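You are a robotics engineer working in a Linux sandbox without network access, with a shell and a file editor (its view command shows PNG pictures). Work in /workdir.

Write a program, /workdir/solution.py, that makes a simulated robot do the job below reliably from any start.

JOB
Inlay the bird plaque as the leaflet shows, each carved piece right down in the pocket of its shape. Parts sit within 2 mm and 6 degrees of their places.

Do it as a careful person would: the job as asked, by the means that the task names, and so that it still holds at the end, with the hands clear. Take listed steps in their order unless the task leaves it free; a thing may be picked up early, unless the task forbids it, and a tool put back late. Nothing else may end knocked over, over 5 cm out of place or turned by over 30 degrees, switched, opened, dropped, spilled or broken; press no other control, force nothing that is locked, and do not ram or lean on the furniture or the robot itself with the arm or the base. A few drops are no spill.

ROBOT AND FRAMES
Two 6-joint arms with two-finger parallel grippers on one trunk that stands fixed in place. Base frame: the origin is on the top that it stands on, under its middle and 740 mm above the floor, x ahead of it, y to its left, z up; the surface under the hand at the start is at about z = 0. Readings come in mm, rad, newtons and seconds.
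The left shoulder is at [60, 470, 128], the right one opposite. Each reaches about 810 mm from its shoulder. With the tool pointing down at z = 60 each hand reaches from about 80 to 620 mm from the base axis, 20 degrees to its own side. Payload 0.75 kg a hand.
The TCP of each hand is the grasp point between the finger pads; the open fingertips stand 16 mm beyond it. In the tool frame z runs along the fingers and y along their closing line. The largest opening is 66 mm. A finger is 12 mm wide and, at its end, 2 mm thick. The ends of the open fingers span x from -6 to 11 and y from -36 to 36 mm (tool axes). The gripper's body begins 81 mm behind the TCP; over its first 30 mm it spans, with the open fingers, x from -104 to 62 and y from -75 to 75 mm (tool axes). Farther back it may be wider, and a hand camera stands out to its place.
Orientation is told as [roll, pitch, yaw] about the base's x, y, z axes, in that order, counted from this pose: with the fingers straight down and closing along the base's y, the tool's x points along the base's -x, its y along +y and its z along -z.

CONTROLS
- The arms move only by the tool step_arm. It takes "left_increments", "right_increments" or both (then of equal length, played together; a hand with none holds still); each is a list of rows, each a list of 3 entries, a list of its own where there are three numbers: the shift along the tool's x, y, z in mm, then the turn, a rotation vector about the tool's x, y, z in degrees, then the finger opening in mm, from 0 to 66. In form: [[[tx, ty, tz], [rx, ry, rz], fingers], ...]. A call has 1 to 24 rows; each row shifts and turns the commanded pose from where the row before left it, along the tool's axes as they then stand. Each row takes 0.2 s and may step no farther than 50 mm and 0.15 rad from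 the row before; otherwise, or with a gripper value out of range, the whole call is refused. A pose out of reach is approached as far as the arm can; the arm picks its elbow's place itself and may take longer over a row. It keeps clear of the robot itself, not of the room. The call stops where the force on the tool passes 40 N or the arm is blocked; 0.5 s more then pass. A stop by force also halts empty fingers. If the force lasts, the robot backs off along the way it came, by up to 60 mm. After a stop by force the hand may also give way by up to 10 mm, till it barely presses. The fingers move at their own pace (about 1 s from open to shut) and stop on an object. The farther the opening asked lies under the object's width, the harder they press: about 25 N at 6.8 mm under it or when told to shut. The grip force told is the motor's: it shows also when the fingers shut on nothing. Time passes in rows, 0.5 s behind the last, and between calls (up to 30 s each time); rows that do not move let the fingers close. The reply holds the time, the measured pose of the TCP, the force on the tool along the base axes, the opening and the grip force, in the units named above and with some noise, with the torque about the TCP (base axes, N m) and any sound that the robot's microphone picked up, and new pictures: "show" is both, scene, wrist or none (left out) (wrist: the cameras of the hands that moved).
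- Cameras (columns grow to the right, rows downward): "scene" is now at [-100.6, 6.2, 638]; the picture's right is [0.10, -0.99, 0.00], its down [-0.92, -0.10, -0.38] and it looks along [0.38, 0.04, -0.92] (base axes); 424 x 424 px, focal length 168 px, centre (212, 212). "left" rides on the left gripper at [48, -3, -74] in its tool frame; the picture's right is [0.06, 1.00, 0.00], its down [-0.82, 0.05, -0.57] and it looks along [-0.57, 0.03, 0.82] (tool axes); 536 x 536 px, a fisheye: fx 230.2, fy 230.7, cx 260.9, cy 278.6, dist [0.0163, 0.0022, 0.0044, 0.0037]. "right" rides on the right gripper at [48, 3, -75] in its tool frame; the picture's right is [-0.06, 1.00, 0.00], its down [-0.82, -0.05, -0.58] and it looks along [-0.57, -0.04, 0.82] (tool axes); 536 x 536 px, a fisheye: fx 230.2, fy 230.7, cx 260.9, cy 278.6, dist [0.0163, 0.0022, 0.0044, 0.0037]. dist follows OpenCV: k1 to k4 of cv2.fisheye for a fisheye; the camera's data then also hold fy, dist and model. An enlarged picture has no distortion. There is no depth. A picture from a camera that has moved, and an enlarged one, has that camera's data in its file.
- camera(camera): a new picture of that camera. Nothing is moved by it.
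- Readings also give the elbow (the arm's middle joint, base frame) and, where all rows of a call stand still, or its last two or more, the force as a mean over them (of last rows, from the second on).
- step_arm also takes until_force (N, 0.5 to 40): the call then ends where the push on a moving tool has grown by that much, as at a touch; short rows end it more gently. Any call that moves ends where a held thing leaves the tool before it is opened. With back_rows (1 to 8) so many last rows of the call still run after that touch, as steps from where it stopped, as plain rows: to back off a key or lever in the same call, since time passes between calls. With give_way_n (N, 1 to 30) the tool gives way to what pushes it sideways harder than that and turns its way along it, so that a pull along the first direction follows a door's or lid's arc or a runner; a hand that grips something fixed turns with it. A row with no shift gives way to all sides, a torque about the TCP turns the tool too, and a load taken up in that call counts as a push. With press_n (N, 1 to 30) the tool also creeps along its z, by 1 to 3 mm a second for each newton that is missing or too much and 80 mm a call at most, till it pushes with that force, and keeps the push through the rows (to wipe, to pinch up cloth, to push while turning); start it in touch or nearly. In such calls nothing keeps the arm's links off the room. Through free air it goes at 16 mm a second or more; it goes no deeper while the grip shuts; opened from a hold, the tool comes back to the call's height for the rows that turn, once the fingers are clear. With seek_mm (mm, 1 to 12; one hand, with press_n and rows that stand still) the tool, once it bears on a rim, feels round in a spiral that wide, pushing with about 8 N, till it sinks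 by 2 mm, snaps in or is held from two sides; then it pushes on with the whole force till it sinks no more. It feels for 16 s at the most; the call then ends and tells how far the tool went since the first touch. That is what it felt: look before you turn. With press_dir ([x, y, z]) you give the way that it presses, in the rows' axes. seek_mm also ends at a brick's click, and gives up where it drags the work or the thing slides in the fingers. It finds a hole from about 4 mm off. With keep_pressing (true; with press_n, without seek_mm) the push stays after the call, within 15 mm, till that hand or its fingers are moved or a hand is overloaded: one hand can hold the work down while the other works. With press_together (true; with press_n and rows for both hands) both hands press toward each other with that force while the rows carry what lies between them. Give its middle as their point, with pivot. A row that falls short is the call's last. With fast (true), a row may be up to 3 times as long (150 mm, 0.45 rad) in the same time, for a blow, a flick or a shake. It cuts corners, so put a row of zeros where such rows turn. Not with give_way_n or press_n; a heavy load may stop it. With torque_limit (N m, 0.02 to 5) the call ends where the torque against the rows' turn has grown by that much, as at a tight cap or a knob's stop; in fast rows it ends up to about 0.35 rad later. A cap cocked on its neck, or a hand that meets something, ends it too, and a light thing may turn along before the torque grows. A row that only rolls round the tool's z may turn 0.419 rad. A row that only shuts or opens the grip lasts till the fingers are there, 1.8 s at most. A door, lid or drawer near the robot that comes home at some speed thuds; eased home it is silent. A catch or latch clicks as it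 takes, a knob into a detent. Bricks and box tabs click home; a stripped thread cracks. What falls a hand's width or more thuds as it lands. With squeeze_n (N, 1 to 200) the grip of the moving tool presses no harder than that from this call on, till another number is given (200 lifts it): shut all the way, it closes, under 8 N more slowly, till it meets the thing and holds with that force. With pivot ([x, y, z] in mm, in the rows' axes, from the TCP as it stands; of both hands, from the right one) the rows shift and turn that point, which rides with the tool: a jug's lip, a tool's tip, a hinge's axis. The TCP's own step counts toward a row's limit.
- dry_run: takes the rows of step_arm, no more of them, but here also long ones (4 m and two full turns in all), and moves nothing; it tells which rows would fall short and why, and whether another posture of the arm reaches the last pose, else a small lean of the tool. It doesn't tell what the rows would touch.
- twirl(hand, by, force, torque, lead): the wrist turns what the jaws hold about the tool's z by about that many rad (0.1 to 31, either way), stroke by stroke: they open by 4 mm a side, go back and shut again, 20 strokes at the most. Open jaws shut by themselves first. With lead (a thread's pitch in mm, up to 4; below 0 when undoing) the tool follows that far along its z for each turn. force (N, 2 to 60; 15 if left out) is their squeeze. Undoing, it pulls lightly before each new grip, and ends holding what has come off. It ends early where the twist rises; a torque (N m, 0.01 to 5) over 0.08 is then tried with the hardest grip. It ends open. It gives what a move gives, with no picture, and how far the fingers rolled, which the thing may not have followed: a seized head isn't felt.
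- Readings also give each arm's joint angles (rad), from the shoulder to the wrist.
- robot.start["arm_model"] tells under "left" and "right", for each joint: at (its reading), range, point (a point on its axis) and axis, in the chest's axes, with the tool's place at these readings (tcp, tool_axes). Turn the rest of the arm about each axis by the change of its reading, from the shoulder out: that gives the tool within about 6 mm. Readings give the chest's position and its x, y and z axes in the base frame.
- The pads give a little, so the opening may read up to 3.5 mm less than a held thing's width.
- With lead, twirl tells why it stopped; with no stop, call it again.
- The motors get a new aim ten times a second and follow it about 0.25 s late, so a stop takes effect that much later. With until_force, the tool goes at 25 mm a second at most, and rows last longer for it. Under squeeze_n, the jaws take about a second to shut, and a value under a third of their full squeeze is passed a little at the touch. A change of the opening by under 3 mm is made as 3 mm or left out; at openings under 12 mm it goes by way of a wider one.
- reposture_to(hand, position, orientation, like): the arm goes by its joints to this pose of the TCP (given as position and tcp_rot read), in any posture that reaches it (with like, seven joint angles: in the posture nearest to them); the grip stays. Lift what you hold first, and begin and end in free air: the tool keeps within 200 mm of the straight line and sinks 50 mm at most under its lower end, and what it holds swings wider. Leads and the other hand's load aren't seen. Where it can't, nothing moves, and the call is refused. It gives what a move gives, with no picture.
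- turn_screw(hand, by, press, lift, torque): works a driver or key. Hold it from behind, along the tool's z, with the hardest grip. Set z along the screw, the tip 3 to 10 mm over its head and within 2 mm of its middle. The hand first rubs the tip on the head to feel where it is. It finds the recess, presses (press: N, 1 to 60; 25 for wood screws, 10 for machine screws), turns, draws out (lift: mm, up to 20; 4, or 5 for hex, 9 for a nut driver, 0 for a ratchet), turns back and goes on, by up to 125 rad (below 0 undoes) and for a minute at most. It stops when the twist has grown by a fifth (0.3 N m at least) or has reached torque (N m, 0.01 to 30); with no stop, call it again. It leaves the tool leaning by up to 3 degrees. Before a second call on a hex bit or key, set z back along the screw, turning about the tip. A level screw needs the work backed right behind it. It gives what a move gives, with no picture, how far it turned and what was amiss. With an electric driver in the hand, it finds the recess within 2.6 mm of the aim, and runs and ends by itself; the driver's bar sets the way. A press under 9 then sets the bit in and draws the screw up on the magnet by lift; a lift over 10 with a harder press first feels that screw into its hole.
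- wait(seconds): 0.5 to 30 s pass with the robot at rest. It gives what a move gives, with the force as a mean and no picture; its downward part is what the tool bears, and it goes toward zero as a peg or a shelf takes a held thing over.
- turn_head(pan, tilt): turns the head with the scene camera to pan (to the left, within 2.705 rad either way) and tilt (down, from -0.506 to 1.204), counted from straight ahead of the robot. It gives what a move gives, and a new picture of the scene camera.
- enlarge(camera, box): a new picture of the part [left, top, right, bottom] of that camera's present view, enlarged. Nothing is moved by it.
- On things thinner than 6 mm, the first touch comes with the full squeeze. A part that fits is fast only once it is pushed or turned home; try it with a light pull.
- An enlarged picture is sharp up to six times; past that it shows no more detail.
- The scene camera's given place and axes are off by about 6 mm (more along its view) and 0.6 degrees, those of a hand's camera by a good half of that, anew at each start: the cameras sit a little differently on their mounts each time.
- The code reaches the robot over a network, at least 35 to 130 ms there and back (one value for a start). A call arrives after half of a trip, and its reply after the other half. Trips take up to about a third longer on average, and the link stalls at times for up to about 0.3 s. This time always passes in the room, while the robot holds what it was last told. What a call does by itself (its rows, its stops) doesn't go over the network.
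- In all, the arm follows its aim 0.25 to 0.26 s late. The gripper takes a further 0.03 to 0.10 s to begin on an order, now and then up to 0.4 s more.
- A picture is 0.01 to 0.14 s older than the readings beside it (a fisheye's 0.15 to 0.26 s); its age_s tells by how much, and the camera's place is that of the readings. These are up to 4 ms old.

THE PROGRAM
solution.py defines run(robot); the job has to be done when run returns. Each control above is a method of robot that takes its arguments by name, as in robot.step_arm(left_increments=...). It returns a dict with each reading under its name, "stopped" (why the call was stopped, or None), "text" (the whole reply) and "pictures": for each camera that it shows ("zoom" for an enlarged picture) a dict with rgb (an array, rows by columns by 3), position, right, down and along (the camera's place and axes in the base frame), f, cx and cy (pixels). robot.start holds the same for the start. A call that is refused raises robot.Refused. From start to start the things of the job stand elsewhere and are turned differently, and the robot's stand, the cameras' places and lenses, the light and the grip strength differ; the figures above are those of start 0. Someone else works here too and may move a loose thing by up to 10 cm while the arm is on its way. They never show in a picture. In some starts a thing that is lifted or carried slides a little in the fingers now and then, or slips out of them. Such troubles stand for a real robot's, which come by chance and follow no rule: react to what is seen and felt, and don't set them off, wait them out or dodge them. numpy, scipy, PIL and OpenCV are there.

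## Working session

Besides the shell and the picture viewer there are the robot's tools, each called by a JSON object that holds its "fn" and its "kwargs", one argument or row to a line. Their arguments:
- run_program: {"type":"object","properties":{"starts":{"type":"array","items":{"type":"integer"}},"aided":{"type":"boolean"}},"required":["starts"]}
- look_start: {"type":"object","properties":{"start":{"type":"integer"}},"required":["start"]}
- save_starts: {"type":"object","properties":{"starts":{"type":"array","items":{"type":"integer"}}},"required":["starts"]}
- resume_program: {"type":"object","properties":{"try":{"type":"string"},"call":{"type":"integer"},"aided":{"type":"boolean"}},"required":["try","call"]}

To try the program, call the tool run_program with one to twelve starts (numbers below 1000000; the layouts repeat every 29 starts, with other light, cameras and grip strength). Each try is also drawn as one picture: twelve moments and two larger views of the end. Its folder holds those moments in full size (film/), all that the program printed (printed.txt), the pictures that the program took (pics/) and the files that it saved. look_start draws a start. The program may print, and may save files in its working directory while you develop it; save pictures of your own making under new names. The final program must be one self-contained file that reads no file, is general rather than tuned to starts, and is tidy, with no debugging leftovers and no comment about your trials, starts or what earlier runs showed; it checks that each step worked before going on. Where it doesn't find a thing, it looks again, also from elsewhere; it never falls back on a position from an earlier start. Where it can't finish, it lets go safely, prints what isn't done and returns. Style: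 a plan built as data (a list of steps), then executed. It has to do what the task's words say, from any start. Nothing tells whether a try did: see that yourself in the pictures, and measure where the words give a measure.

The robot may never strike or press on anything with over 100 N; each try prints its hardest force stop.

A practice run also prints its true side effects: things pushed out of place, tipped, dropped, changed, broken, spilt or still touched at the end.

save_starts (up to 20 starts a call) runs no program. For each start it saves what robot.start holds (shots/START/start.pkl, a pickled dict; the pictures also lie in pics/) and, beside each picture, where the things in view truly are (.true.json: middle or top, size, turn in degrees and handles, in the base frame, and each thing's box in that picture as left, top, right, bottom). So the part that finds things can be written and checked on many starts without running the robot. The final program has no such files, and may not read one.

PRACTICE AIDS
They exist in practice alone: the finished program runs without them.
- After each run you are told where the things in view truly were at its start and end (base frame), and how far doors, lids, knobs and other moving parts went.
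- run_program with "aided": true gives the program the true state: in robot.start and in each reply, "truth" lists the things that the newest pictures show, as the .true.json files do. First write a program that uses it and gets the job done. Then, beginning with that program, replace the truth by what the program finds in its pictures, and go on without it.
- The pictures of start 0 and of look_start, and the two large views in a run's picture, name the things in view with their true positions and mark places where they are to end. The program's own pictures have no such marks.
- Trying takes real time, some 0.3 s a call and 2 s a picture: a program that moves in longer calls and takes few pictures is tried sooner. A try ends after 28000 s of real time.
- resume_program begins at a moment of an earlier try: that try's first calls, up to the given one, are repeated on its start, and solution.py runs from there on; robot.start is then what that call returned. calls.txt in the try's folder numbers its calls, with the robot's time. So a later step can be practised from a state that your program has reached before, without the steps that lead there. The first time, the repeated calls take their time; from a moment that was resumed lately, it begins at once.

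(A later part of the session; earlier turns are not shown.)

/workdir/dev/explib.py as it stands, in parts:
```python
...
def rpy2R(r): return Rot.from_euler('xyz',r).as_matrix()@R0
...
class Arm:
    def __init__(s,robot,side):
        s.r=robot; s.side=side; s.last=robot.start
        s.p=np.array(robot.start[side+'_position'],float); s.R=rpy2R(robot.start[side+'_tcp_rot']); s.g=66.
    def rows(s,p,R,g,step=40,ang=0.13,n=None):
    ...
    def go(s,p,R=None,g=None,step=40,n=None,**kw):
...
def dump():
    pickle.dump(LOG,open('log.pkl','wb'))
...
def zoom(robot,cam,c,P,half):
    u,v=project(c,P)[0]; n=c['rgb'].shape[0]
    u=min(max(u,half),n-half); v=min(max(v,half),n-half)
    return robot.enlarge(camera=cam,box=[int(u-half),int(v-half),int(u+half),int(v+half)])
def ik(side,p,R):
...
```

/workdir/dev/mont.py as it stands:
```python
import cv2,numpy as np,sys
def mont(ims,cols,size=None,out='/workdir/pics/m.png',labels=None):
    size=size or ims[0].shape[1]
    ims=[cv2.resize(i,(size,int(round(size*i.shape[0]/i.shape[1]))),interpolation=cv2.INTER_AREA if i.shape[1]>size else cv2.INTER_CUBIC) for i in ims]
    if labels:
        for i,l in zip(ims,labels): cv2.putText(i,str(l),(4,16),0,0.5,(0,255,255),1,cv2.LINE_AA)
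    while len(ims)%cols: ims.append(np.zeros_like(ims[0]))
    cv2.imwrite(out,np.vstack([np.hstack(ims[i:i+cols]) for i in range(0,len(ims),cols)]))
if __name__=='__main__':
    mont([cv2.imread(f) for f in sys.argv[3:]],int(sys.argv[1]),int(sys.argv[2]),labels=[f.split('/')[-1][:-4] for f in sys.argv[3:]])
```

```bash
cd /workdir; cat > src/a_geometry.py <<'E'
import functools
import itertools
from dataclasses import dataclass

import cv2
import numpy as np
from scipy.ndimage import map_coordinates
from scipy.spatial.transform import Rotation

# ----------------------------------------------------------------------------- geometry
# Lengths are in mm and angles in rad. A pose is a 4 x 4 matrix.

inv = np.linalg.inv
norm = np.linalg.norm
DEG = np.pi / 180


def pose(shift=(0, 0, 0), turn=(0, 0, 0)):
    """The pose with this origin and this rotation vector."""
    matrix = np.eye(4)
    matrix[:3, :3] = cv2.Rodrigues(np.array(turn, float))[0]
    matrix[:3, 3] = shift
    return matrix


def flat_pose(x, y, z, yaw):
    return pose((x, y, z), (0, 0, yaw))


def turn_of(matrix):
    return Rotation.from_matrix(matrix[:3, :3]).as_rotvec()


def yaw_of(matrix):
    return np.arctan2(matrix[1, 0] - matrix[0, 1], matrix[0, 0] + matrix[1, 1])


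def tilt_of(matrix):
    return np.arccos(np.clip(matrix[2, 2], -1, 1))


def carry(matrix, points):
    return np.asarray(points, float) @ matrix[:3, :3].T + matrix[:3, 3]


def raised(matrix, height):
    return pose((0, 0, height)) @ matrix


def wrap(angle):
    return (angle + np.pi) % (2 * np.pi) - np.pi


def unit(vectors):
    return vectors / (norm(vectors, axis=-1, keepdims=True) + 1e-12)


def at_height(points, z):
    return np.column_stack([points, np.broadcast_to(z, len(points))])


def inward_normals(polygon):
    sides = unit(np.roll(polygon, -1, 0) - polygon)
    return np.column_stack([-sides[:, 1], sides[:, 0]])


def inset(polygon, margin):
    """An anticlockwise polygon with every side moved inward by the margin."""
    after = inward_normals(polygon)
    before = np.roll(after, 1, 0)
    return polygon + margin * (after + before) / (1 + (after * before).sum(1))[:, None]


def depth_inside(polygon, points):
    """How far each point lies inside the polygon (below zero: outside)."""
    sides = np.roll(polygon, -1, 0) - polygon
    offsets = points[:, None, :2] - polygon
    share = np.clip((offsets * sides).sum(2) / (sides ** 2).sum(1), 0, 1)
    distance = norm(offsets - share[..., None] * sides, axis=2).min(1)
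    spans = (offsets[..., 1] >= 0) != (offsets[..., 1] >= sides[:, 1])
    left = (sides[:, 0] * offsets[..., 1] - sides[:, 1] * offsets[..., 0] > 0) == (sides[:, 1] > 0)
    return np.where((spans & left).sum(1) % 2 == 1, distance, -distance)


def along_sides(polygon, spacing, trim=0.6):
    """Points spread along a polygon's sides, clear of the corners, and the side of each."""
    points, sides = [], []
    for index, (start, end) in enumerate(zip(polygon, np.roll(polygon, -1, 0))):
        length = norm(end - start)
        count = max(1, round((length - 2 * trim) / spacing))
        reach = trim + (np.arange(count) + 0.5) / count * (length - 2 * trim)
        points.append(start + np.outer(reach / length, end - start))
        sides += [index] * count
    return np.vstack(points), np.array(sides)


E
cat > src/b_shapes.py <<'E'
# ----------------------------------------------------------------------------- the kit's shapes

CLEARANCE = 0.6
POCKET_DEPTH = 5.55

POCKET_OUTLINES = {
    "body": [(-29.91, 32.56), (-23.19, 24.62), (-24.96, 4.55), (-22.78, -8.27), (-15.54, -24.96),
             (-7.17, -32.78), (1.62, -38.42), (18.37, -36.09), (25.83, -38.03), (29.59, -43.67),
             (27.95, -12.65), (24.56, -1.67), (10.12, 19.76), (6.55, 36.72), (3.30, 41.85),
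             (-3.26, 44.53), (-11.53, 43.39), (-19.03, 37.58)],
    "wing": [(-2.61, 27.35), (-6.94, 27.29), (-14.54, 21.44), (-15.74, 9.47), (-13.25, -1.26),
             (-2.60, -24.38), (10.17, -23.07), (16.24, -23.71), (15.23, -4.66), (12.14, 5.04)],
    "tail": [(-13.76, 15.93), (-6.39, -12.77), (4.96, -14.59), (16.39, -14.59), (1.80, 15.93)],
    "branch": [(-28.62, 11.67), (-31.91, 3.56), (-29.68, -3.23), (6.98, -9.38), (32.12, -8.80),
               (35.71, 0.50), (8.43, 6.46)],
    "long leaf": [(29.30, -0.27), (15.20, 7.68), (-0.13, 11.14), (-16.14, 7.55), (-27.42, -0.27),
                  (-16.50, -7.90), (-2.22, -10.84), (12.65, -8.30)],
    "short leaf": [(20.10, 0.71), (8.87, 10.41), (-3.28, 12.79), (-13.69, 7.91), (-19.09, 0.71),
                   (-12.10, -8.81), (0.07, -13.28), (12.45, -8.50)],
    "berry": [(9.61 * np.cos(k * np.pi / 8), 9.61 * np.sin(k * np.pi / 8)) for k in range(16)],
}
HEIGHTS = {"body": 19.4, "wing": 16.9, "tail": 17.7, "branch": 16.3,
           "long leaf": 17.0, "short leaf": 17.05, "berry": 17.1}
PLAQUE_HALF, PLAQUE_HEIGHT = 105.0, 24.0
TRAY_FLOOR = 6.3

# name: (kind of piece, x, y, yaw in degrees), from the plaque's middle, the bird's head toward +y
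POCKETS = {
    "body": ("body", -7.53, 13.47, 0.0),
    "wing": ("wing", 0.37, 4.77, 0.0),
    "tail": ("tail", 22.78, -48.04, 0.0),
    "branch": ("branch", -36.39, -39.39, 0.0),
    "left long leaf": ("long leaf", -67.19, 17.79, 102.94),
    "upper long leaf": ("long leaf", 62.34, 61.27, 52.90),
    "lower long leaf": ("long leaf", 69.23, -42.20, -52.17),
    "upper short leaf": ("short leaf", -66.10, 72.52, 126.59),
    "right short leaf": ("short leaf", 68.55, 7.86, 11.61),
    "lower short leaf": ("short leaf", -66.57, -74.13, -143.31),
    "upper berry": ("berry", 19.97, 77.91, 0.0),
    "lower berry": ("berry", -12.01, -77.99, 0.0),
}


def kind_of(pocket):
    return POCKETS[pocket][0]


def seat(pocket):
    """The pose of the seated piece in the plaque's frame; the wing's pocket is in the body."""
    _, x, y, yaw = POCKETS[pocket]
    z = PLAQUE_HEIGHT - POCKET_DEPTH
    if pocket == "wing":
        z += HEIGHTS["body"] - POCKET_DEPTH
    return flat_pose(x, y, z, yaw * DEG)


def pocket_outline(pocket):
    return carry(seat(pocket), at_height(np.array(POCKET_OUTLINES[kind_of(pocket)]), 0))[:, :2]


@dataclass
class Edges:
    """Points on a model's edges, with the edges' directions.

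    polarity is 1 where the picture is brighter to the left of the direction, -1 where it is
    brighter to the right, and 0 where either may be.
    """
    points: np.ndarray
    directions: np.ndarray
    polarity: np.ndarray

    @staticmethod
    def around(polygon, z, spacing, polarity=0):
        points, sides = along_sides(polygon, spacing)
        directions = unit(np.roll(polygon, -1, 0) - polygon)[sides]
        return Edges(at_height(points, z), at_height(directions, 0), np.full(len(points), polarity))

    @staticmethod
    def join(parts):
        return Edges(*(np.concatenate(column) for column in
                       zip(*((e.points, e.directions, e.polarity) for e in parts))))

    def __getitem__(self, keep):
        return Edges(self.points[keep], self.directions[keep], self.polarity[keep])

    def __len__(self):
        return len(self.points)

    def moved(self, matrix):
        return Edges(carry(matrix, self.points), self.directions @ matrix[:3, :3].T, self.polarity)

    def facing(self, eye):
        """Above zero where the eye is on the outer side of an outline's edge."""
        sight = unit(eye - self.points)
        return sight[:, 0] * self.directions[:, 1] - sight[:, 1] * self.directions[:, 0]


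def sight_at(points, eye, z):
    """Where the lines from the eye through the points cross the height z."""
    return points + (eye - points) * ((z - points[:, 2]) / (eye[2] - points[:, 2]))[:, None]


class Piece:
    """A carved piece: an upright prism whose frame lies in the middle of its underside."""

    def __init__(self, kind):
        self.kind = kind
        self.height = HEIGHTS[kind]
        self.outline = inset(np.array(POCKET_OUTLINES[kind]), CLEARANCE)
        self.radius = norm(self.outline, axis=1).max()
        self.middle = np.array([0, 0, self.height / 2])
        self.corners = np.vstack([at_height(self.outline, z) for z in (0, self.height)])
        spacing = 1.5 if kind == "body" else 1.0
        self.top = Edges.around(self.outline, self.height, spacing)
        self.foot = Edges.around(self.outline, 0, spacing)
        self.marks = self.top[:0]
        if kind == "body":
            wing = pocket_outline("wing") - seat("body")[:2, 3]
            self.marks = Edges.around(wing, self.height, spacing)

    def edges(self, eye):
        """The edges that show from the eye, which is given in the piece's frame."""
        top_facing = self.top.facing(eye)
        parts = [self.top[(top_facing < 0) | (top_facing > 0.08)], self.marks]
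        walls = [self.foot[self.foot.facing(eye) > 0.08]]
        facing = -(inward_normals(self.outline) * unit(eye - self.corners[:len(self.outline)])[:, :2]).sum(1)
        heights = np.arange(1.5, self.height - 1, 1.5)
        for corner, this, last in zip(self.outline, facing, np.roll(facing, 1)):
            if this * last < 0 and max(this, last) > 0.05:
                points = at_height(np.tile(corner, (len(heights), 1)), heights)
                walls.append(Edges(points, np.tile([0.0, 0, 1], (len(heights), 1)), np.zeros(len(heights))))
        walls = Edges.join(walls)
        parts.append(walls[depth_inside(self.outline, sight_at(walls.points, eye, self.height)) < -0.3])
        return Edges.join(parts)

    def hides(self, points, eye, margin=1.0):
        """Which points lie behind or within the piece as seen from the eye (all in its frame)."""
        hidden = np.zeros(len(points), bool)
        near = norm(np.cross(points - self.middle, unit(eye - points)), axis=1) < self.radius + 12 + margin
        for z in np.linspace(0, self.height, 5):
            test = near & (points[:, 2] < z + 1)
            hidden[test] |= depth_inside(self.outline, sight_at(points[test], eye, z)) > -margin
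        return hidden


PIECES = {kind: Piece(kind) for kind in POCKET_OUTLINES}


class Plaque:
    """The dark plaque with its pale pocket floors; its frame lies in the middle of its underside."""

    outline = PLAQUE_HALF * np.array([(-1, -1), (1, -1), (1, 1), (-1, 1)], float)
    middle = np.array([0, 0, PLAQUE_HEIGHT])
    radius = 150.0

    def __init__(self):
        self.filled = set()
        self.top = Edges.around(self.outline, PLAQUE_HEIGHT, 4.0, -1)
        self.foot = Edges.around(self.outline, 0, 4.0, -1)
        self.outlines = {name: pocket_outline(name) for name in POCKETS if name != "wing"}
        self.rims = {name: Edges.around(outline, PLAQUE_HEIGHT, 2.0, 1)
                     for name, outline in self.outlines.items()}

    def edges(self, eye):
        """The border, the rims of the pale floors that show, and the pieces already inlaid."""
        floor = PLAQUE_HEIGHT - POCKET_DEPTH
        parts = [self.top[self.top.facing(eye) < 0], self.foot[self.foot.facing(eye) > 0]]
        for name, rim in self.rims.items():
            if name not in self.filled:
                near = rim[rim.facing(eye) >= 0]
                far = rim[rim.facing(eye) < 0].moved(pose((0, 0, -POCKET_DEPTH)))
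                parts.append(near[depth_inside(self.outlines[name], sight_at(near.points, eye, floor)) > 0.3])
                parts.append(far[depth_inside(self.outlines[name], sight_at(far.points, eye, PLAQUE_HEIGHT)) > 0.5])
        edges = Edges.join(parts)
        for name in self.filled:
            into = inv(seat(name))
            edges = edges[~PIECES[kind_of(name)].hides(carry(into, edges.points), carry(into, eye), 2.0)]
        return edges


E
cat > src/c_vision.py <<'E'
# ----------------------------------------------------------------------------- seeing

class View:
    """A picture with its camera: a pinhole, or a fisheye when it has distortion terms."""

    def __init__(self, picture):
        self.rgb = picture["rgb"]
        self.size = self.rgb.shape[0]
        left, _, right = np.linalg.svd(np.column_stack([picture[k] for k in ("right", "down", "along")]))
        self.pose = pose(picture["position"])
        self.pose[:3, :3] = left @ right
        self.focal = np.array([picture["f"], picture.get("fy", picture["f"])], float)
        self.centre = np.array([picture["cx"], picture["cy"]]) - 0.5
        self.dist = picture.get("dist")

    def _stretch(self, angle):
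        return 1 + angle ** 2 * np.polyval(self.dist[::-1], angle ** 2)

    def project(self, points):
        """Pixels of points given in the camera's frame."""
        if self.dist is None:
            return points[..., :2] / np.maximum(points[..., 2:], 1e-3) * self.focal + self.centre
        spread = np.hypot(points[..., 0], points[..., 1]) + 1e-9
        angle = np.arctan2(spread, points[..., 2])
        return points[..., :2] * (angle * self._stretch(angle) / spread)[..., None] * self.focal + self.centre

    def rays(self, pixels):
        """Directions, in the camera's frame, of these pixels."""
        flat = (np.asarray(pixels, float) - self.centre) / self.focal
        if self.dist is None:
            return unit(np.concatenate([flat, np.ones_like(flat[..., :1])], -1))
        angle = bent = norm(flat, axis=-1, keepdims=True)
        for _ in range(6):
            angle = bent / self._stretch(angle)
        return np.concatenate([unit(flat) * np.sin(angle), np.cos(angle)], -1)

    def shows(self, pixels, margin=3):
        inside = ((pixels > margin) & (pixels < self.size - 1 - margin)).all(-1)
        if self.dist is not None:
            inside &= norm(pixels - self.centre, axis=-1) < 0.49 * self.size - margin
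        return inside

    @functools.cached_property
    def smooth(self):
        return cv2.GaussianBlur(self.rgb.astype(np.float32), (0, 0), 0.6 if self.dist is not None else 0.9)

    def sample(self, pixels):
        return np.stack([map_coordinates(self.smooth[..., k], [pixels[..., 1], pixels[..., 0]],
                                         order=1, mode="nearest") for k in range(3)], -1)


@dataclass
class Fit:
    """A model's pose in the camera's frame, and how well the picture bears it out."""
    pose: np.ndarray
    support: float
    count: int
    spread: np.ndarray


def measure_edges(view, edges, reach):
    """Looks across each edge (camera frame) for a step in the picture, up to reach pixels away.

    Gives the edges that are in view, their normals in the picture, the pixels of the best steps
    and the weight that each step deserves.
    """
    pixels = view.project(edges.points)
    keep = view.shows(pixels) & (edges.points[:, 2] > 5)
    edges, pixels = edges[keep], pixels[keep]
    tangents = unit(view.project(edges.points + 0.05 * edges.directions) - pixels)
    normals = np.column_stack([tangents[:, 1], -tangents[:, 0]])
    step = 0.5 if reach < 8 else 1.0
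    offsets = np.arange(-reach - step, reach + 1.5 * step, step)
    lines = pixels[:, None] + offsets[:, None] * normals[:, None]
    colours = sum(view.sample(lines + side * tangents[:, None]) for side in (-1, 0, 1)) / 3
    slope = np.gradient(colours, step, axis=1)
    signed = 1.7 * slope[..., 1] * edges.polarity[:, None]
    strength = np.where(edges.polarity[:, None] == 0, norm(slope, axis=2), signed)
    before, here, after = strength[:, :-2], strength[:, 1:-1], strength[:, 2:]
    contrast = here / (colours[:, 1:-1].mean(2) + 25)
    merit = np.where((here >= before) & (here > after), np.sqrt(np.maximum(contrast, 0)), 0)
    best = (merit * np.exp(-0.7 * (offsets[1:-1] / reach) ** 2)).argmax(1)
    before, here, after, merit = (a[np.arange(len(best)), best] for a in (before, here, after, merit))
    shift = offsets[1:-1][best] + step * 0.5 * (before - after) / np.minimum(before - 2 * here + after, -1e-6)
    weights = np.clip((merit ** 2 - 0.015) / 0.035, 0, 1)
    return edges, normals, pixels + np.clip(shift, -reach - 1, reach + 1)[:, None] * normals, weights


def fit_edges(views, model, start, reaches, trust, hidden=None):
    """Moves a model from its start pose (camera frame) until its edges lie on those in the views.

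    reaches: how far to search in each round, in mm at the model.
    trust: how far the start may be off, as three shifts and three turns about the model's axes.
    hidden: tells which points (camera frame) something else covers.
    """
    centre = pose(model.middle)
    current = start @ centre
    stiffness = np.diag(1 / np.square(trust))
    for reach in reaches:
        frame = current @ inv(centre)
        edges = model.edges(inv(frame)[:3, 3]).moved(frame)
        if hidden is not None:
            edges = edges[~hidden(edges.points)]
        found = []
        for view in views:
            pixels = max(reach * view.focal[0] / norm(current[:3, 3]), 2.0)
            seen, normals, targets, weights = measure_edges(view, edges, pixels)
            noise = 0.25 if view.dist is not None else 0.45
            found.append((view, carry(inv(current), seen.points), normals, targets, weights, pixels, noise))
        if sum(len(f[1]) for f in found) < 12:
            return Fit(frame, 0.0, 0, np.array(trust, float))
        for softness in (0.6, 0.4, 0.25, 0.2):
            hessian = stiffness.copy()
            away = inv(start @ centre) @ current
            gradient = stiffness @ np.concatenate([away[:3, 3], turn_of(away)])
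            agreeing = total = 0
            for view, points, normals, targets, weights, pixels, noise in found:
                placed = carry(current, points)
                here = view.project(placed)
                errors = ((here - targets) * normals).sum(1)
                slide = np.column_stack([((view.project(placed + 0.01 * axis) - here) * normals).sum(1) / 0.01
                                         for axis in current[:3, :3].T])
                jacobian = np.hstack([slide, np.cross(points, slide)])
                scale = max(softness * pixels, 1.5 * noise)
                weight = weights / (1 + (errors / scale) ** 2) ** 2 / (3 * scale ** 2)
                hessian += jacobian.T @ (jacobian * weight[:, None])
                gradient += jacobian.T @ (weight * errors)
                agreeing += ((np.abs(errors) < 2.5 * noise) & (weights > 0.15)).sum()
                total += len(errors)
            change = -np.linalg.solve(hessian, gradient)
            current = current @ pose(change[:3], change[3:])
    return Fit(current @ inv(centre), agreeing / total, int(agreeing), np.sqrt(np.diag(inv(hessian))))


E
cat > dev/lib.py <<'E'
import glob,pickle,sys,time
for f in sorted(glob.glob('/workdir/src/[a-y]_*.py')): exec(compile(open(f).read(),f,'exec'))
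sys.path.insert(0,'/workdir/dev')
from mont import mont
np.set_printoptions(precision=2,suppress=True,linewidth=220)
def draw(view,model,T,im=None,col=(255,255,0),hidden=None,gain=1.3,up=1):
    if im is None: im=cv2.resize(np.clip(view.rgb[...,::-1]*gain,0,255).astype(np.uint8),None,fx=up,fy=up,interpolation=cv2.INTER_CUBIC)
    P=model.edges(inv(T)[:3,3]).moved(T).points
    if hidden: P=P[~hidden(P)]
    for u,v in (view.project(P)+.5)*up-.5:
        if abs(u)<5000 and abs(v)<5000: cv2.circle(im,(int(u*16),int(v*16)),10,col,-1,cv2.LINE_AA,4)
    return im
E
cat > dev/a1.py <<'E'
from lib import *
import explib
L=pickle.load(open('/workdir/runs/008_start0/log.pkl','rb'))
P=Plaque(); W=flat_pose(318,22,0,-77*DEG); Wr=W; Tc=None
for tag,o in L:
    Tt=pose(o['left_position']); Tt[:3,:3]=explib.rpy2R(o['left_tcp_rot'])
    p,R=o['cmd']; qc=explib.ik('left',p,R)[0]; qm=explib.ik('left',Tt[:3,3],Tt[:3,:3])[0]
    s=f"{tag:6s}{p-[300,70,65]} e {Tt[:3,3]-p} dq {np.round((qm-qc)*1000).astype(int)}"
    if o.get('pictures'):
        v=View(o['pictures']['left'])
        if Tc is None: Tc=inv(Tt)@v.pose
        t0=time.time(); f=fit_edges([v],P,inv(v.pose)@Wr,[8,5,3,1.5,1,.7],[20,20,20,.2,.2,.2]); Wr=v.pose@f.pose
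        true=W@inv(f.pose)@inv(Tc); s+=f" true-read {true[:3,3]-Tt[:3,3]} {turn_of(true@inv(Tt))/DEG} {f.support:.2f}"
    if o.get('pictures') or tag in('wait','jump'): print(s)
print(time.time()-t0,f.spread)
cv2.imwrite('/workdir/pics/m.png',draw(v,P,f.pose,up=2))
E
cd dev; python3 a1.py
```

```text
down  [0. 0. 0.] e [ 1.6 -2.4  4.9] dq [ -1  -2 -13  -2   7   9] true-read [2.56 0.14 0.83] [0.27 0.3  2.93] 0.22
still [0. 0. 0.] e [ 1.6 -2.5  4.7] dq [ -1  -2 -13  -2   6   9] true-read [ 6.2   2.51 -3.84] [-1.84  1.87  3.75] 0.60
wait  [0. 0. 0.] e [ 1.  -2.   3.5] dq [  0  -2 -10  -2   4   8]
ax0   [2. 0. 0.] e [-1.2 -1.7  3.3] dq [ 4 -5 -4 -1  3  4] true-read [ 6.45  2.33 -3.88] [-1.84  1.92  3.76] 0.59
ax0   [4. 0. 0.] e [-2.6 -0.5  1.8] dq [ 5 -4  1 -2  4 -1] true-read [ 5.7   2.16 -3.85] [-1.77  1.92  3.59] 0.58
ax0   [6. 0. 0.] e [-2.9  0.7  1. ] dq [ 4 -5  5 -2  5  0] true-read [ 5.86  2.39 -4.04] [-1.79  1.88  3.71] 0.58
ax0   [8. 0. 0.] e [-3.1  0.   1.2] dq [ 5 -4  2 -2  6 -1] true-read [ 5.79  2.45 -4.08] [-1.79  1.87  3.72] 0.58
ax0   [6. 0. 0.] e [-0.9 -0.3  1.2] dq [ 1  1 -6 -2 10  2] true-read [ 6.22  2.74 -3.96] [-1.81  1.87  3.75] 0.60
ax0   [4. 0. 0.] e [ 1.4 -0.9  1.2] dq [ -2   4 -11  -2   8   6] true-read [ 6.27  2.82 -4.05] [-1.8   1.89  3.75] 0.59
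ax0   [2. 0. 0.] e [ 3.3 -1.   1. ] dq [ -6   8 -16  -2  10   9] true-read [ 6.34  2.74 -4.04] [-1.87  1.83  3.74] 0.58
ax0   [0. 0. 0.] e [ 3.1 -1.1 -0.7] dq [ -5  11 -15  -1   7  10] true-read [ 7.19  2.59 -3.35] [-1.93  1.86  3.79] 0.58
ax0   [-2.  0.  0.] e [ 2.7 -0.8 -2.5] dq [ -4  13 -13   0   6  10] true-read [ 7.19  2.88 -3.5 ] [-1.84  1.94  3.87] 0.57
ax0   [-4.  0.  0.] e [ 3.4 -1.2 -2.3] dq [ -6  16 -18  -2   9  12] true-read [ 6.5   2.57 -4.06] [-1.78  1.87  3.83] 0.58
ax0   [-6.  0.  0.] e [ 2.6 -0.2 -5.4] dq [ -5  19 -12  -1   6  10] true-read [ 7.38  2.56 -2.82] [-1.85  1.88  3.81] 0.58
ax0   [-8.  0.  0.] e [ 2.7 -1.  -5.3] dq [ -4  21 -16  -1   7  10] true-read [ 6.97  3.05 -3.99] [-1.77  1.9   3.85] 0.60
ax0   [-6.  0.  0.] e [ 0.6 -0.9 -5.2] dq [ -1  18 -11  -1   5   6] true-read [ 6.16  2.49 -4.07] [-1.78  1.89  3.82] 0.59
ax0   [-4.  0.  0.] e [-1.3 -0.8 -5.1] dq [ 3 14 -5 -1  3  3] true-read [ 6.08  2.44 -4.04] [-1.78  1.89  3.83] 0.59
ax0   [-2.  0.  0.] e [-2.1 -0.2 -4.8] dq [ 4 11 -1 -1  2  0] true-read [ 5.99  2.66 -4.09] [-1.75  1.89  3.83] 0.60
ax0   [0. 0. 0.] e [-3.2  0.7 -4.5] dq [ 4  8  3 -2  4 -1] true-read [ 5.82  2.46 -4.15] [-1.78  1.82  3.76] 0.58
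ax1   [0. 2. 0.] e [-1.9 -0.5 -4.5] dq [ 3 12 -4 -3  5  1] true-read [ 5.47  2.07 -3.92] [-1.72  1.82  3.73] 0.59
ax1   [0. 4. 0.] e [-0.8 -2.5 -4.3] dq [  4  18 -14  -1   8   0] true-read [ 5.67  2.11 -4.03] [-1.86  1.83  3.72] 0.57
ax1   [0. 6. 0.] e [-0.8 -2.1 -6. ] dq [  3  21 -14  -2   7   0] true-read [ 5.52  2.03 -3.87] [-1.81  1.84  3.74] 0.59
ax1   [0. 8. 0.] e [-1.6 -2.8 -6.1] dq [  6  22 -14  -2   7  -2] true-read [ 6.62  2.11 -3.97] [-1.79  1.84  3.79] 0.59
ax1   [0. 6. 0.] e [-1.6 -0.5 -5.8] dq [ 3 15 -5 -2  4  1] true-read [ 6.36  2.37 -4.04] [-1.81  1.82  3.81] 0.59
ax1   [0. 4. 0.] e [-1.6  1.7 -5.7] dq [ 1 10  3  0  3  2] true-read [ 6.17  2.54 -3.87] [-1.83  1.89  3.8 ] 0.58
ax1   [0. 2. 0.] e [-0.7  1.9 -2.8] dq [-1  5  2 -1  5  4] true-read [ 5.99  3.18 -4.63] [-1.73  1.94  3.77] 0.58
ax1   [0. 0. 0.] e [ 0.2  2.7 -0.6] dq [-4 -1  4 -1  6  7] true-read [ 5.96  2.83 -4.59] [-1.76  1.91  3.76] 0.59
ax1   [ 0. -2.  0.] e [1.1 2.6 1.3] dq [-4 -5  3  2  5  8] true-read [ 5.86  3.69 -5.02] [-1.71  1.92  3.8 ] 0.58
ax1   [ 0. -4.  0.] e [0.5 2.2 1.3] dq [-2 -5  4  4  3  5] true-read [ 6.27  3.3  -4.22] [-1.86  1.95  3.79] 0.58
ax1   [ 0. -6.  0.] e [1.2 3.3 1. ] dq [-5 -6  7  2  3  9] true-read [ 6.05  2.66 -4.05] [-1.82  1.85  3.78] 0.57
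ax1   [ 0. -8.  0.] e [0.2 2.9 0.6] dq [-3 -6  8  2  1  7] true-read [ 7.07  3.04 -4.04] [-1.79  1.88  3.8 ] 0.58
ax1   [ 0. -6.  0.] e [0.8 0.  1.2] dq [ 0  0 -5  3  5  4] true-read [ 6.33  2.77 -4.22] [-1.75  1.96  3.77] 0.58
ax1   [ 0. -4.  0.] e [ 0.7 -1.8  0.2] dq [  2   6 -11   3   6   2] true-read [ 6.78  1.95 -3.31] [-1.92  1.83  3.77] 0.59
ax1   [ 0. -2.  0.] e [-0.3 -1.9 -2.5] dq [  4  12 -10   4   5   0] true-read [ 6.84  1.64 -2.92] [-1.96  1.83  3.8 ] 0.58
ax1   [0. 0. 0.] e [-1.  -2.8 -4.8] dq [  6  17 -12   3   3  -2] true-read [ 6.3   2.7  -3.51] [-1.79  1.9   3.8 ] 0.59
ax2   [0. 0. 2.] e [-1.3 -1.8 -6.5] dq [ 6 19 -8  3  2 -2] true-read [ 6.35  2.31 -4.15] [-1.85  1.85  3.81] 0.58
ax2   [0. 0. 4.] e [-1.9 -1.  -8. ] dq [ 6 20 -4  4  1 -3] true-read [ 6.46  2.39 -3.96] [-1.91  1.88  3.82] 0.58
ax2   [0. 0. 6.] e [-2.5  0.1 -9.4] dq [ 6 21 -2  3  3 -4] true-read [ 6.51  2.33 -4.1 ] [-1.96  1.78  3.71] 0.58
ax2   [0. 0. 8.] e [-2.6  0.7 -9.5] dq [ 5 20  1  3  2 -3] true-read [ 6.44  2.11 -4.24] [-1.94  1.78  3.7 ] 0.59
ax2   [0. 0. 6.] e [-2.1  0.1 -7.1] dq [ 5 17 -3  3  5 -2] true-read [ 5.83  3.02 -4.06] [-1.7   1.94  3.76] 0.56
ax2   [0. 0. 4.] e [-1.7 -0.7 -4.8] dq [ 5 12 -4  4  3 -4] true-read [ 6.17  2.78 -4.04] [-1.67  1.98  3.71] 0.58
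ax2   [0. 0. 2.] e [-0.9 -1.4 -2.8] dq [ 4 11 -9  3  6 -2] true-read [ 5.87  2.88 -3.94] [-1.73  1.92  3.7 ] 0.58
ax2   [0. 0. 0.] e [-0.6 -1.8 -0.7] dq [  5   9 -12   4   9  -3] true-read [ 6.08  2.58 -3.99] [-1.8   1.9   3.72] 0.60
ax2   [ 0.  0. -2.] e [-0.2 -2.8  1. ] dq [  5   6 -13   5   7  -3] true-read [ 6.37  2.66 -3.91] [-1.85  1.96  3.77] 0.57
ax2   [ 0.  0. -4.] e [-0.3 -2.8  1.4] dq [  5   3 -10   4   3  -3] true-read [ 6.5   2.77 -3.7 ] [-1.75  1.94  3.74] 0.56
ax2   [ 0.  0. -6.] e [-0.4 -2.5  2.6] dq [ 4 -1 -8  2  3 -2] true-read [ 6.67  2.5  -3.84] [-1.72  1.88  3.75] 0.59
ax2   [ 0.  0. -8.] e [ 0.  -2.9  3.6] dq [  5  -2 -10   4   4  -3] true-read [ 6.42  2.84 -3.69] [-1.79  1.94  3.75] 0.59
ax2   [ 0.  0. -6.] e [-0.2 -2.2  1.5] dq [ 4  1 -7  4  2 -1] true-read [ 6.47  2.51 -3.96] [-1.9   1.85  3.81] 0.58
ax2   [ 0.  0. -4.] e [-1.  -1.1 -0.6] dq [ 4  4 -4  3  3 -2] true-read [ 6.78  2.27 -4.01] [-1.96  1.77  3.76] 0.58
ax2   [ 0.  0. -2.] e [-1.2 -0.1 -2.5] dq [ 4  5  0  4  1 -1] true-read [ 6.31  2.46 -4.1 ] [-1.85  1.88  3.8 ] 0.56
ax2   [0. 0. 0.] e [-1.7  0.8 -4.3] dq [ 4  8  2  4  2 -1] true-read [ 6.2   2.65 -3.98] [-1.78  1.89  3.83] 0.57
yaw   [0. 0. 0.] e [-2.2  1.1 -4. ] dq [3 8 1 1 7 5] true-read [ 6.83  2.18 -4.08] [-1.96  1.68  3.6 ] 0.58
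yaw   [0. 0. 0.] e [-1.3 -0.1 -3.8] dq [ 4  7  2  3 -2  6] true-read [ 6.05  2.86 -3.99] [-1.76  1.98  3.77] 0.59
yaw   [0. 0. 0.] e [-1.5  1.3 -3.5] dq [3 7 1 4 6 2] true-read [ 5.81  2.15 -4.08] [-2.    2.05  3.21] 0.59
yaw   [0. 0. 0.] e [-1.5  0.8 -3.3] dq [ 3  6  2  2  2 -2] true-read [ 6.71  2.49 -4.03] [-1.83  1.82  4.03] 0.57
yaw   [0. 0. 0.] e [-0.6  1.  -3.1] dq [  3   7   0   6   4 -16] true-read [ 5.99  2.77 -4.  ] [-1.83  1.93  3.74] 0.58
yaw   [0. 0. 0.] e [-0.7  0.3 -3. ] dq [ 2  7 -1  3  3 -8] true-read [ 6.08  2.44 -3.94] [-1.87  1.88  3.89] 0.57
yaw   [0. 0. 0.] e [-0.8  0.4 -2.9] dq [ 2  7 -1  3  3 -8] true-read [ 6.63  2.61 -3.9 ] [-1.77  1.75  4.14] 0.57
yaw   [0. 0. 0.] e [-0.6  0.6 -2.8] dq [  2   7  -1   5   3 -13] true-read [ 6.04  2.43 -3.83] [-1.77  1.97  3.86] 0.57
yaw   [0. 0. 0.] e [-0.3 -0.8 -2.4] dq [ 2  6 -2  2 -2 -7] true-read [ 6.42  2.6  -4.01] [-1.67  1.89  4.02] 0.57
yaw   [0. 0. 0.] e [ 0.1 -0.5 -2.3] dq [ 2  6 -2  5 -1  3] true-read [ 6.2   2.24 -4.04] [-1.8   1.95  3.71] 0.57
yaw   [0. 0. 0.] e [-0.4 -0.8 -2.3] dq [ 2  6 -2  2 -2  7] true-read [ 6.39  2.47 -4.01] [-1.76  1.87  3.7 ] 0.58
yaw   [0. 0. 0.] e [-0.7 -0.9 -2.2] dq [ 2  6 -2 -1 -1 12] true-read [ 6.35  2.51 -4.06] [-1.79  1.86  3.78] 0.58
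jump  [17.64  4.    3.91] e [-1.34  3.6  -1.11] dq [-2 -8 17  1 -5  3]
dither[17.64  4.    3.91] e [0.36 1.1  1.29] dq [-1 -2 -1  2  6 -3] true-read [ 6.28  2.77 -4.12] [-1.88  1.83  3.64] 0.61
jump  [33.88 -2.12  1.8 ] e [-3.58  1.12  0.8 ] dq [ 6 -6  8  2  5 -6]
dither[33.88 -2.12  1.8 ] e [-1.78 -0.08  0.4 ] dq [ 3 -1  1  0  4  1] true-read [ 6.56  2.75 -3.78] [-2.    1.78  3.71] 0.67
jump  [29.72 -2.68 -6.74] e [ 3.58 -1.42  5.54] dq [ -4  -1 -17   0  10   7]
dither[29.72 -2.68 -6.74] e [0.58 0.68 0.94] dq [-1 -1 -2  1  4 -1] true-read [ 6.42  2.8  -3.92] [-2.02  1.81  3.65] 0.63
jump  [47.6   1.69 -6.36] e [-2.2   0.81  0.16] dq [  3  -6   9   1  -2 -11]
dither[47.6   1.69 -6.36] e [ 0.1  -0.59  0.46] dq [ 1 -1 -1  0 -2 -6] true-read [ 6.64  2.89 -3.73] [-2.08  1.78  3.62] 0.66
0.04096078872680664 [0.05 0.05 0.07 0.   0.   0.  ]
```

```bash
cd /workdir; cat > dev/e5.py <<'E'
def run(robot):
    L=Arm(robot,'left'); Rr=Arm(robot,'right')
    L.go([320,300,150],rpy2R([0,0,0])); Rr.go([330,-260,150],rpy2R([0,0,0]))
    for A in (L,Rr):
        for g in (66,30):
            A.go(A.p,g=g); o=A.go(A.p,n=2,show='wrist'); keep(f'{A.side}{g}',o); c=o['pictures'][A.side]
            R=rpy2R(o[A.side+'_tcp_rot']); P=np.array(o[A.side+'_position'])+R@[0,0,10]
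            keep(f'{A.side}{g}',zoom(robot,A.side,c,P,115 if g==66 else 70))
    # the other hand's camera on this hand's fingers
    L.go([300,60,150],rpy2R([0,0,0]),g=30)
    for k,(p,r) in enumerate([([300,-90,150],[0,-0.75,1.57]),([205,-55,150],[0,-0.75,0.8])]):
        Rr.go(p,rpy2R(r),g=66); o=Rr.go(Rr.p,n=2,show='wrist'); keep(f'x{k}',o)
        keep(f'x{k}',zoom(robot,'right',o['pictures']['right'],[300,60,165],70))
    dump()
E
cat dev/explib.py dev/e5.py > solution.py
```

```text
(no output)
```

{"fn": "run_program", "kwargs": {
  "starts": [1]
}}

```text
start 1: the program ran to its end; ended at 21 s after 21 calls; force stops 0; side effects: none; picture: runs/009_start1/film.png
truly, at the start (base frame, mm): walnut plaque middle [359.0, 4.0, 12.0], turned -80.0 degrees; bird body middle [401.0, 350.0, 16.0], turned -102.0 degrees; bird wing middle [411.0, 246.0, 15.0], turned -65.0 degrees; bird tail middle [325.0, 234.0, 16.0], turned -125.0 degrees; branch middle [281.0, 351.0, 15.0], turned -80.0 degrees; long leaf middle [401.0, -187.0, 15.0], turned -90.0 degrees; long leaf middle [400.0, -263.0, 15.0], turned -105.0 degrees; long leaf middle [400.0, -340.0, 15.0], turned -150.0 degrees; short leaf middle [296.0, -188.0, 15.0], turned -120.0 degrees; short leaf middle [296.0, -263.0, 15.0], turned -80.0 degrees; short leaf middle [296.0, -338.0, 15.0], turned -25.0 degrees; berry middle [84.0, 250.0, 9.0], turned -85.0 degrees; berry middle [260.0, 215.0, 15.0], turned -90.0 degrees; leaf tray middle [355.0, -265.0, 8.0], turned -90.0 degrees; bird tray middle [355.0, 305.0, 8.0], turned -90.0 degrees; leaflet middle [600.0, 20.0, 133.0], turned -90.0 degrees
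truly, at the end (base frame, mm): walnut plaque middle [359.0, 4.0, 12.0], turned -80.0 degrees; bird body middle [401.0, 350.0, 16.0], turned -102.0 degrees; bird wing middle [411.0, 246.0, 15.0], turned -65.0 degrees; bird tail middle [325.0, 234.0, 16.0], turned -125.0 degrees; branch middle [281.0, 351.0, 15.0], turned -80.0 degrees; long leaf middle [401.0, -187.0, 15.0], turned -90.0 degrees; long leaf middle [400.0, -263.0, 15.0], turned -105.0 degrees; long leaf middle [400.0, -340.0, 15.0], turned -150.0 degrees; short leaf middle [296.0, -188.0, 15.0], turned -120.0 degrees; berry middle [84.0, 250.0, 9.0], turned -85.0 degrees; berry middle [260.0, 215.0, 15.0], turned -90.0 degrees; leaf tray middle [355.0, -265.0, 8.0], turned -90.0 degrees; bird tray middle [355.0, 305.0, 8.0], turned -90.0 degrees; leaflet middle [600.0, 20.0, 133.0], turned -90.0 degrees
left t 1.6 cmd [320. 300. 150.] [0. 0. 0.] got [321.2, 296.9, 149.1] [-0.002, 0.011, 0.002] F [1.5, -1.6, -0.6] w 66.1 None
right t 3.0 cmd [ 330. -260.  150.] [0. 0. 0.] got [330.5, -258.0, 148.2] [-0.002, 0.007, -0.005] F [2.4, 1.7, 0.3] w 66.1 None
left t 3.8 cmd [320. 300. 150.] [0. 0. 0.] got [320.1, 297.6, 149.0] [-0.007, 0.005, 0.0] F [2.2, -1.5, -0.2] w 66.1 None
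left t 4.7 cmd [320. 300. 150.] [0. 0. 0.] got [320.0, 297.7, 148.9] [-0.005, 0.005, 0.0] F [1.4, -2.1, 0.5] w 66.1 None
left t 6.0 cmd [320. 300. 150.] [0. 0. 0.] got [320.0, 297.7, 149.0] [-0.009, 0.007, -0.002] F [1.0, -0.7, 0.8] w 30.1 None
left t 7.0 cmd [320. 300. 150.] [0. 0. 0.] got [319.9, 297.8, 149.0] [-0.009, 0.007, -0.002] F [0.9, -1.8, 0.2] w 30.1 None
right t 7.9 cmd [ 330. -260.  150.] [0. 0. 0.] got [329.7, -258.9, 147.1] [-0.002, 0.007, -0.003] F [1.9, 2.4, 0.2] w 66.1 None
right t 8.9 cmd [ 330. -260.  150.] [0. 0. 0.] got [329.6, -258.9, 147.1] [-0.002, 0.007, -0.003] F [1.4, 0.6, 0.8] w 66.1 None
right t 10.2 cmd [ 330. -260.  150.] [0. 0. 0.] got [329.4, -259.0, 147.2] [-0.002, 0.009, -0.003] F [0.6, 1.7, -0.5] w 30.1 None
right t 11.2 cmd [ 330. -260.  150.] [0. 0. 0.] got [329.3, -258.8, 147.4] [-0.002, 0.009, -0.003] F [0.1, 0.5, -0.5] w 30.1 None
left t 13.2 cmd [300.  60. 150.] [0. 0. 0.] got [298.3, 63.5, 150.8] [0.002, 0.002, -0.003] F [-1.7, 3.3, -0.8] w 30.1 None
right t 16.6 cmd [300. -90. 150.] [ 0.   -0.75  1.57] got [298.6, -94.4, 149.6] [-0.001, -0.747, 1.571] F [-1.8, -0.9, -0.3] w 66.1 None
right t 17.6 cmd [300. -90. 150.] [ 0.   -0.75  1.57] got [298.6, -93.8, 150.1] [-0.002, -0.75, 1.573] F [-1.6, -1.1, -0.2] w 66.1 None
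right t 19.4 cmd [205. -55. 150.] [ 0.   -0.75  0.8 ] got [204.8, -58.9, 149.6] [-0.003, -0.751, 0.803] F [-1.0, -1.3, -0.4] w 66.1 None
right t 20.4 cmd [205. -55. 150.] [ 0.   -0.75  0.8 ] got [206.0, -59.0, 150.2] [-0.007, -0.752, 0.803] F [-0.2, -3.6, -0.1] w 66.1 None
```

```bash
cd /workdir; python3 dev/mont.py 3 536 $(ls -d runs/*_start1 | tail -1)/pics/*zoom.png
```

```text
(no output)
```

View /workdir/pics/m.png

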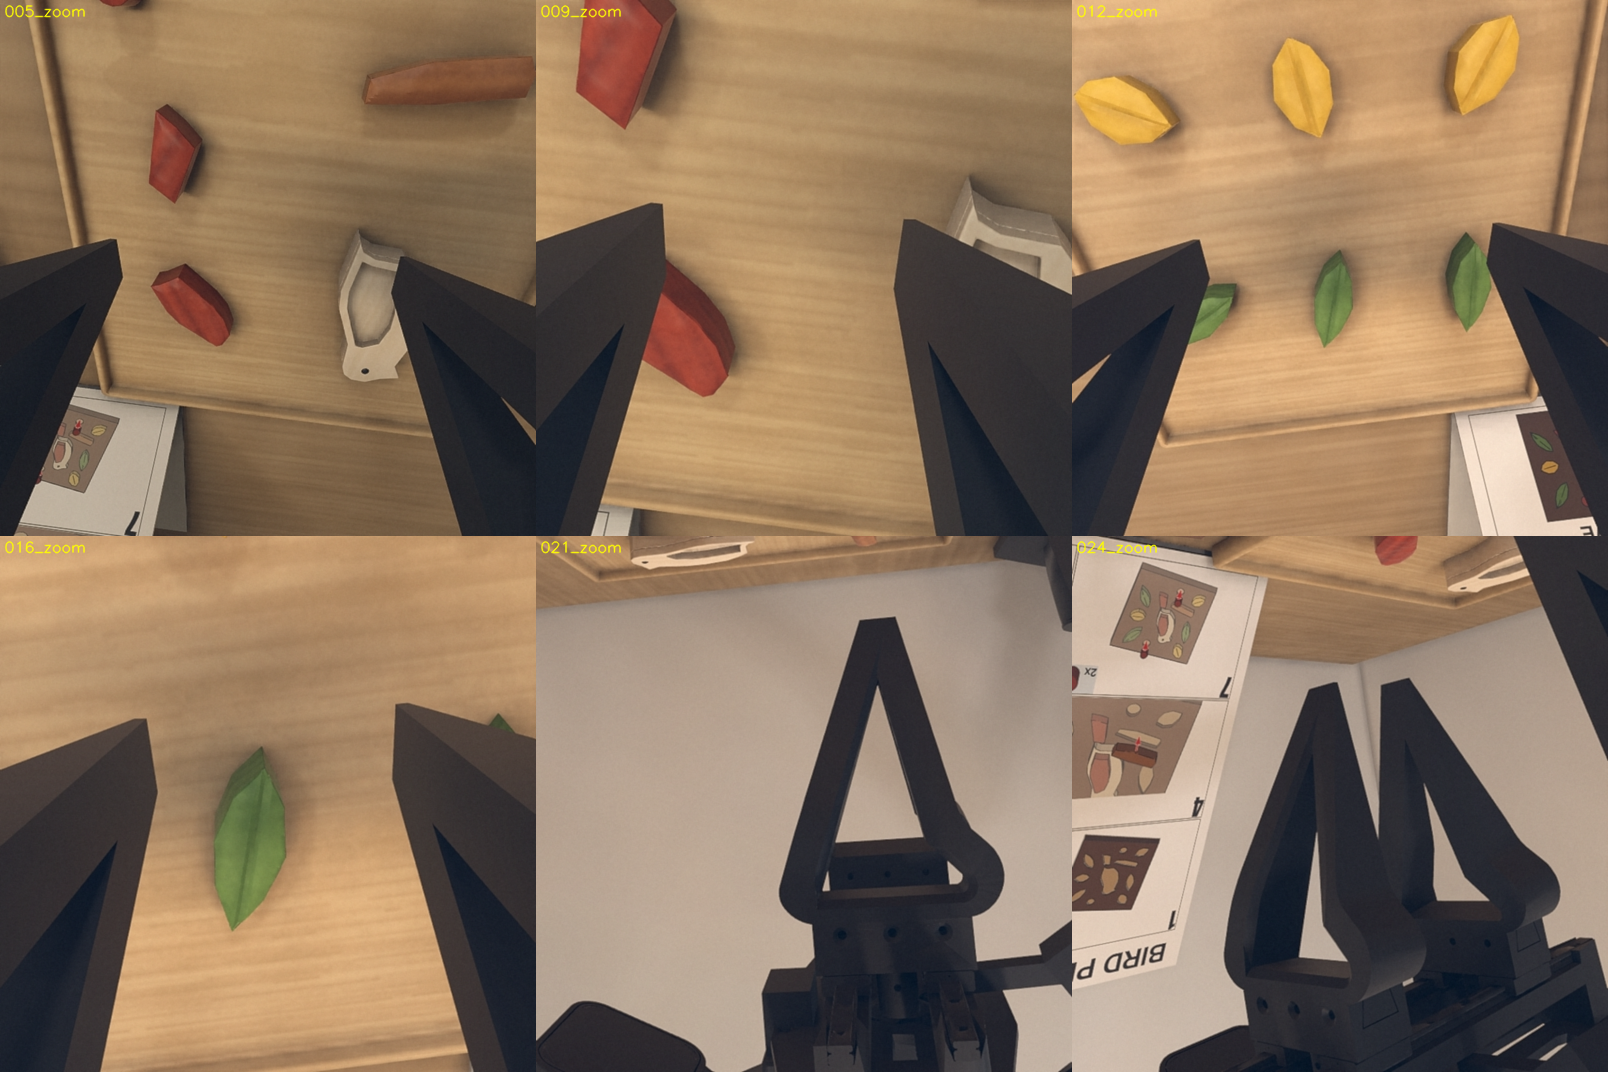

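```bash
cd /workdir/dev; cat > f1.py <<'E'
from lib import *
import explib
from scipy.optimize import least_squares
def toolpose(o,s):
    T=pose(o[s+'_position']); T[:3,:3]=explib.rpy2R(o[s+'_tcp_rot']); return T
L=pickle.load(open('/workdir/runs/009_start1/log.pkl','rb'))
o=L[0][1]; v=View(L[1][1]['pictures']['zoom']); M=inv(toolpose(o,'left'))@v.pose; print(M)
def tri(a,b,gap):
    ra,rb=v.rays(np.array([a,b],float))@M[:3,:3].T; ra/=ra[2]; rb/=rb[2]; t=gap/(rb[1]-ra[1]); return M[:3,3]+t*ra,M[:3,3]+t*rb
print(tri((116,239),(401,257),66)); print(tri((123,274),(392,291),66)); print(tri((108,239),(409,257),70))
for px,y in [((0,527),-33),((463,535),33)]:
    r=M[:3,:3]@v.rays(np.array(px,float)); print(M[:3,3]+r*(y-M[1,3])/r[1])
Ms={}
for s in range(29):
    d=pickle.load(open(f'/workdir/shots/{s}/start.pkl','rb'))
    for side in ('left','right'):
        M=inv(toolpose(d,side))@View(d['pictures'][side]).pose; Ms.setdefault(side,[]).append(np.r_[M[:3,3],turn_of(M)/DEG,d['pictures'][side]['f'],d['pictures'][side]['cx'],d['pictures'][side]['cy'],d[side+'_gripper_width']])
for side in Ms: print(side,np.mean(Ms[side],0),np.std(Ms[side],0))
E
python3 f1.py
```

```text
[[  0.06  -0.82  -0.58  48.47]
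 [  1.     0.05   0.03  -2.47]
 [  0.    -0.58   0.82 -74.45]
 [  0.     0.     0.     1.  ]]
(array([  5.67, -35.52,  17.55]), array([ 5.16, 30.48, 17.55]))
(array([ -3.69, -35.37,  18.14]), array([-4.42, 30.63, 18.14]))
(array([  5.37, -37.5 ,  17.95]), array([ 5.08, 32.5 , 17.95]))
[ -4.8  -33.   -45.13]
[-18.35  33.   -36.28]
left [ 47.99  -2.86 -74.35 -28.09 -26.46  83.64 230.2  260.9  278.6   66.  ] [0.7  0.37 0.41 0.08 0.07 0.07 0.   0.   0.   0.08]
right [ 48.15   2.96 -74.78 -26.88 -28.52  90.22 230.2  260.9  278.6   66.  ] [0.78 0.99 0.22 0.07 0.08 0.07 0.   0.   0.   0.08]
```

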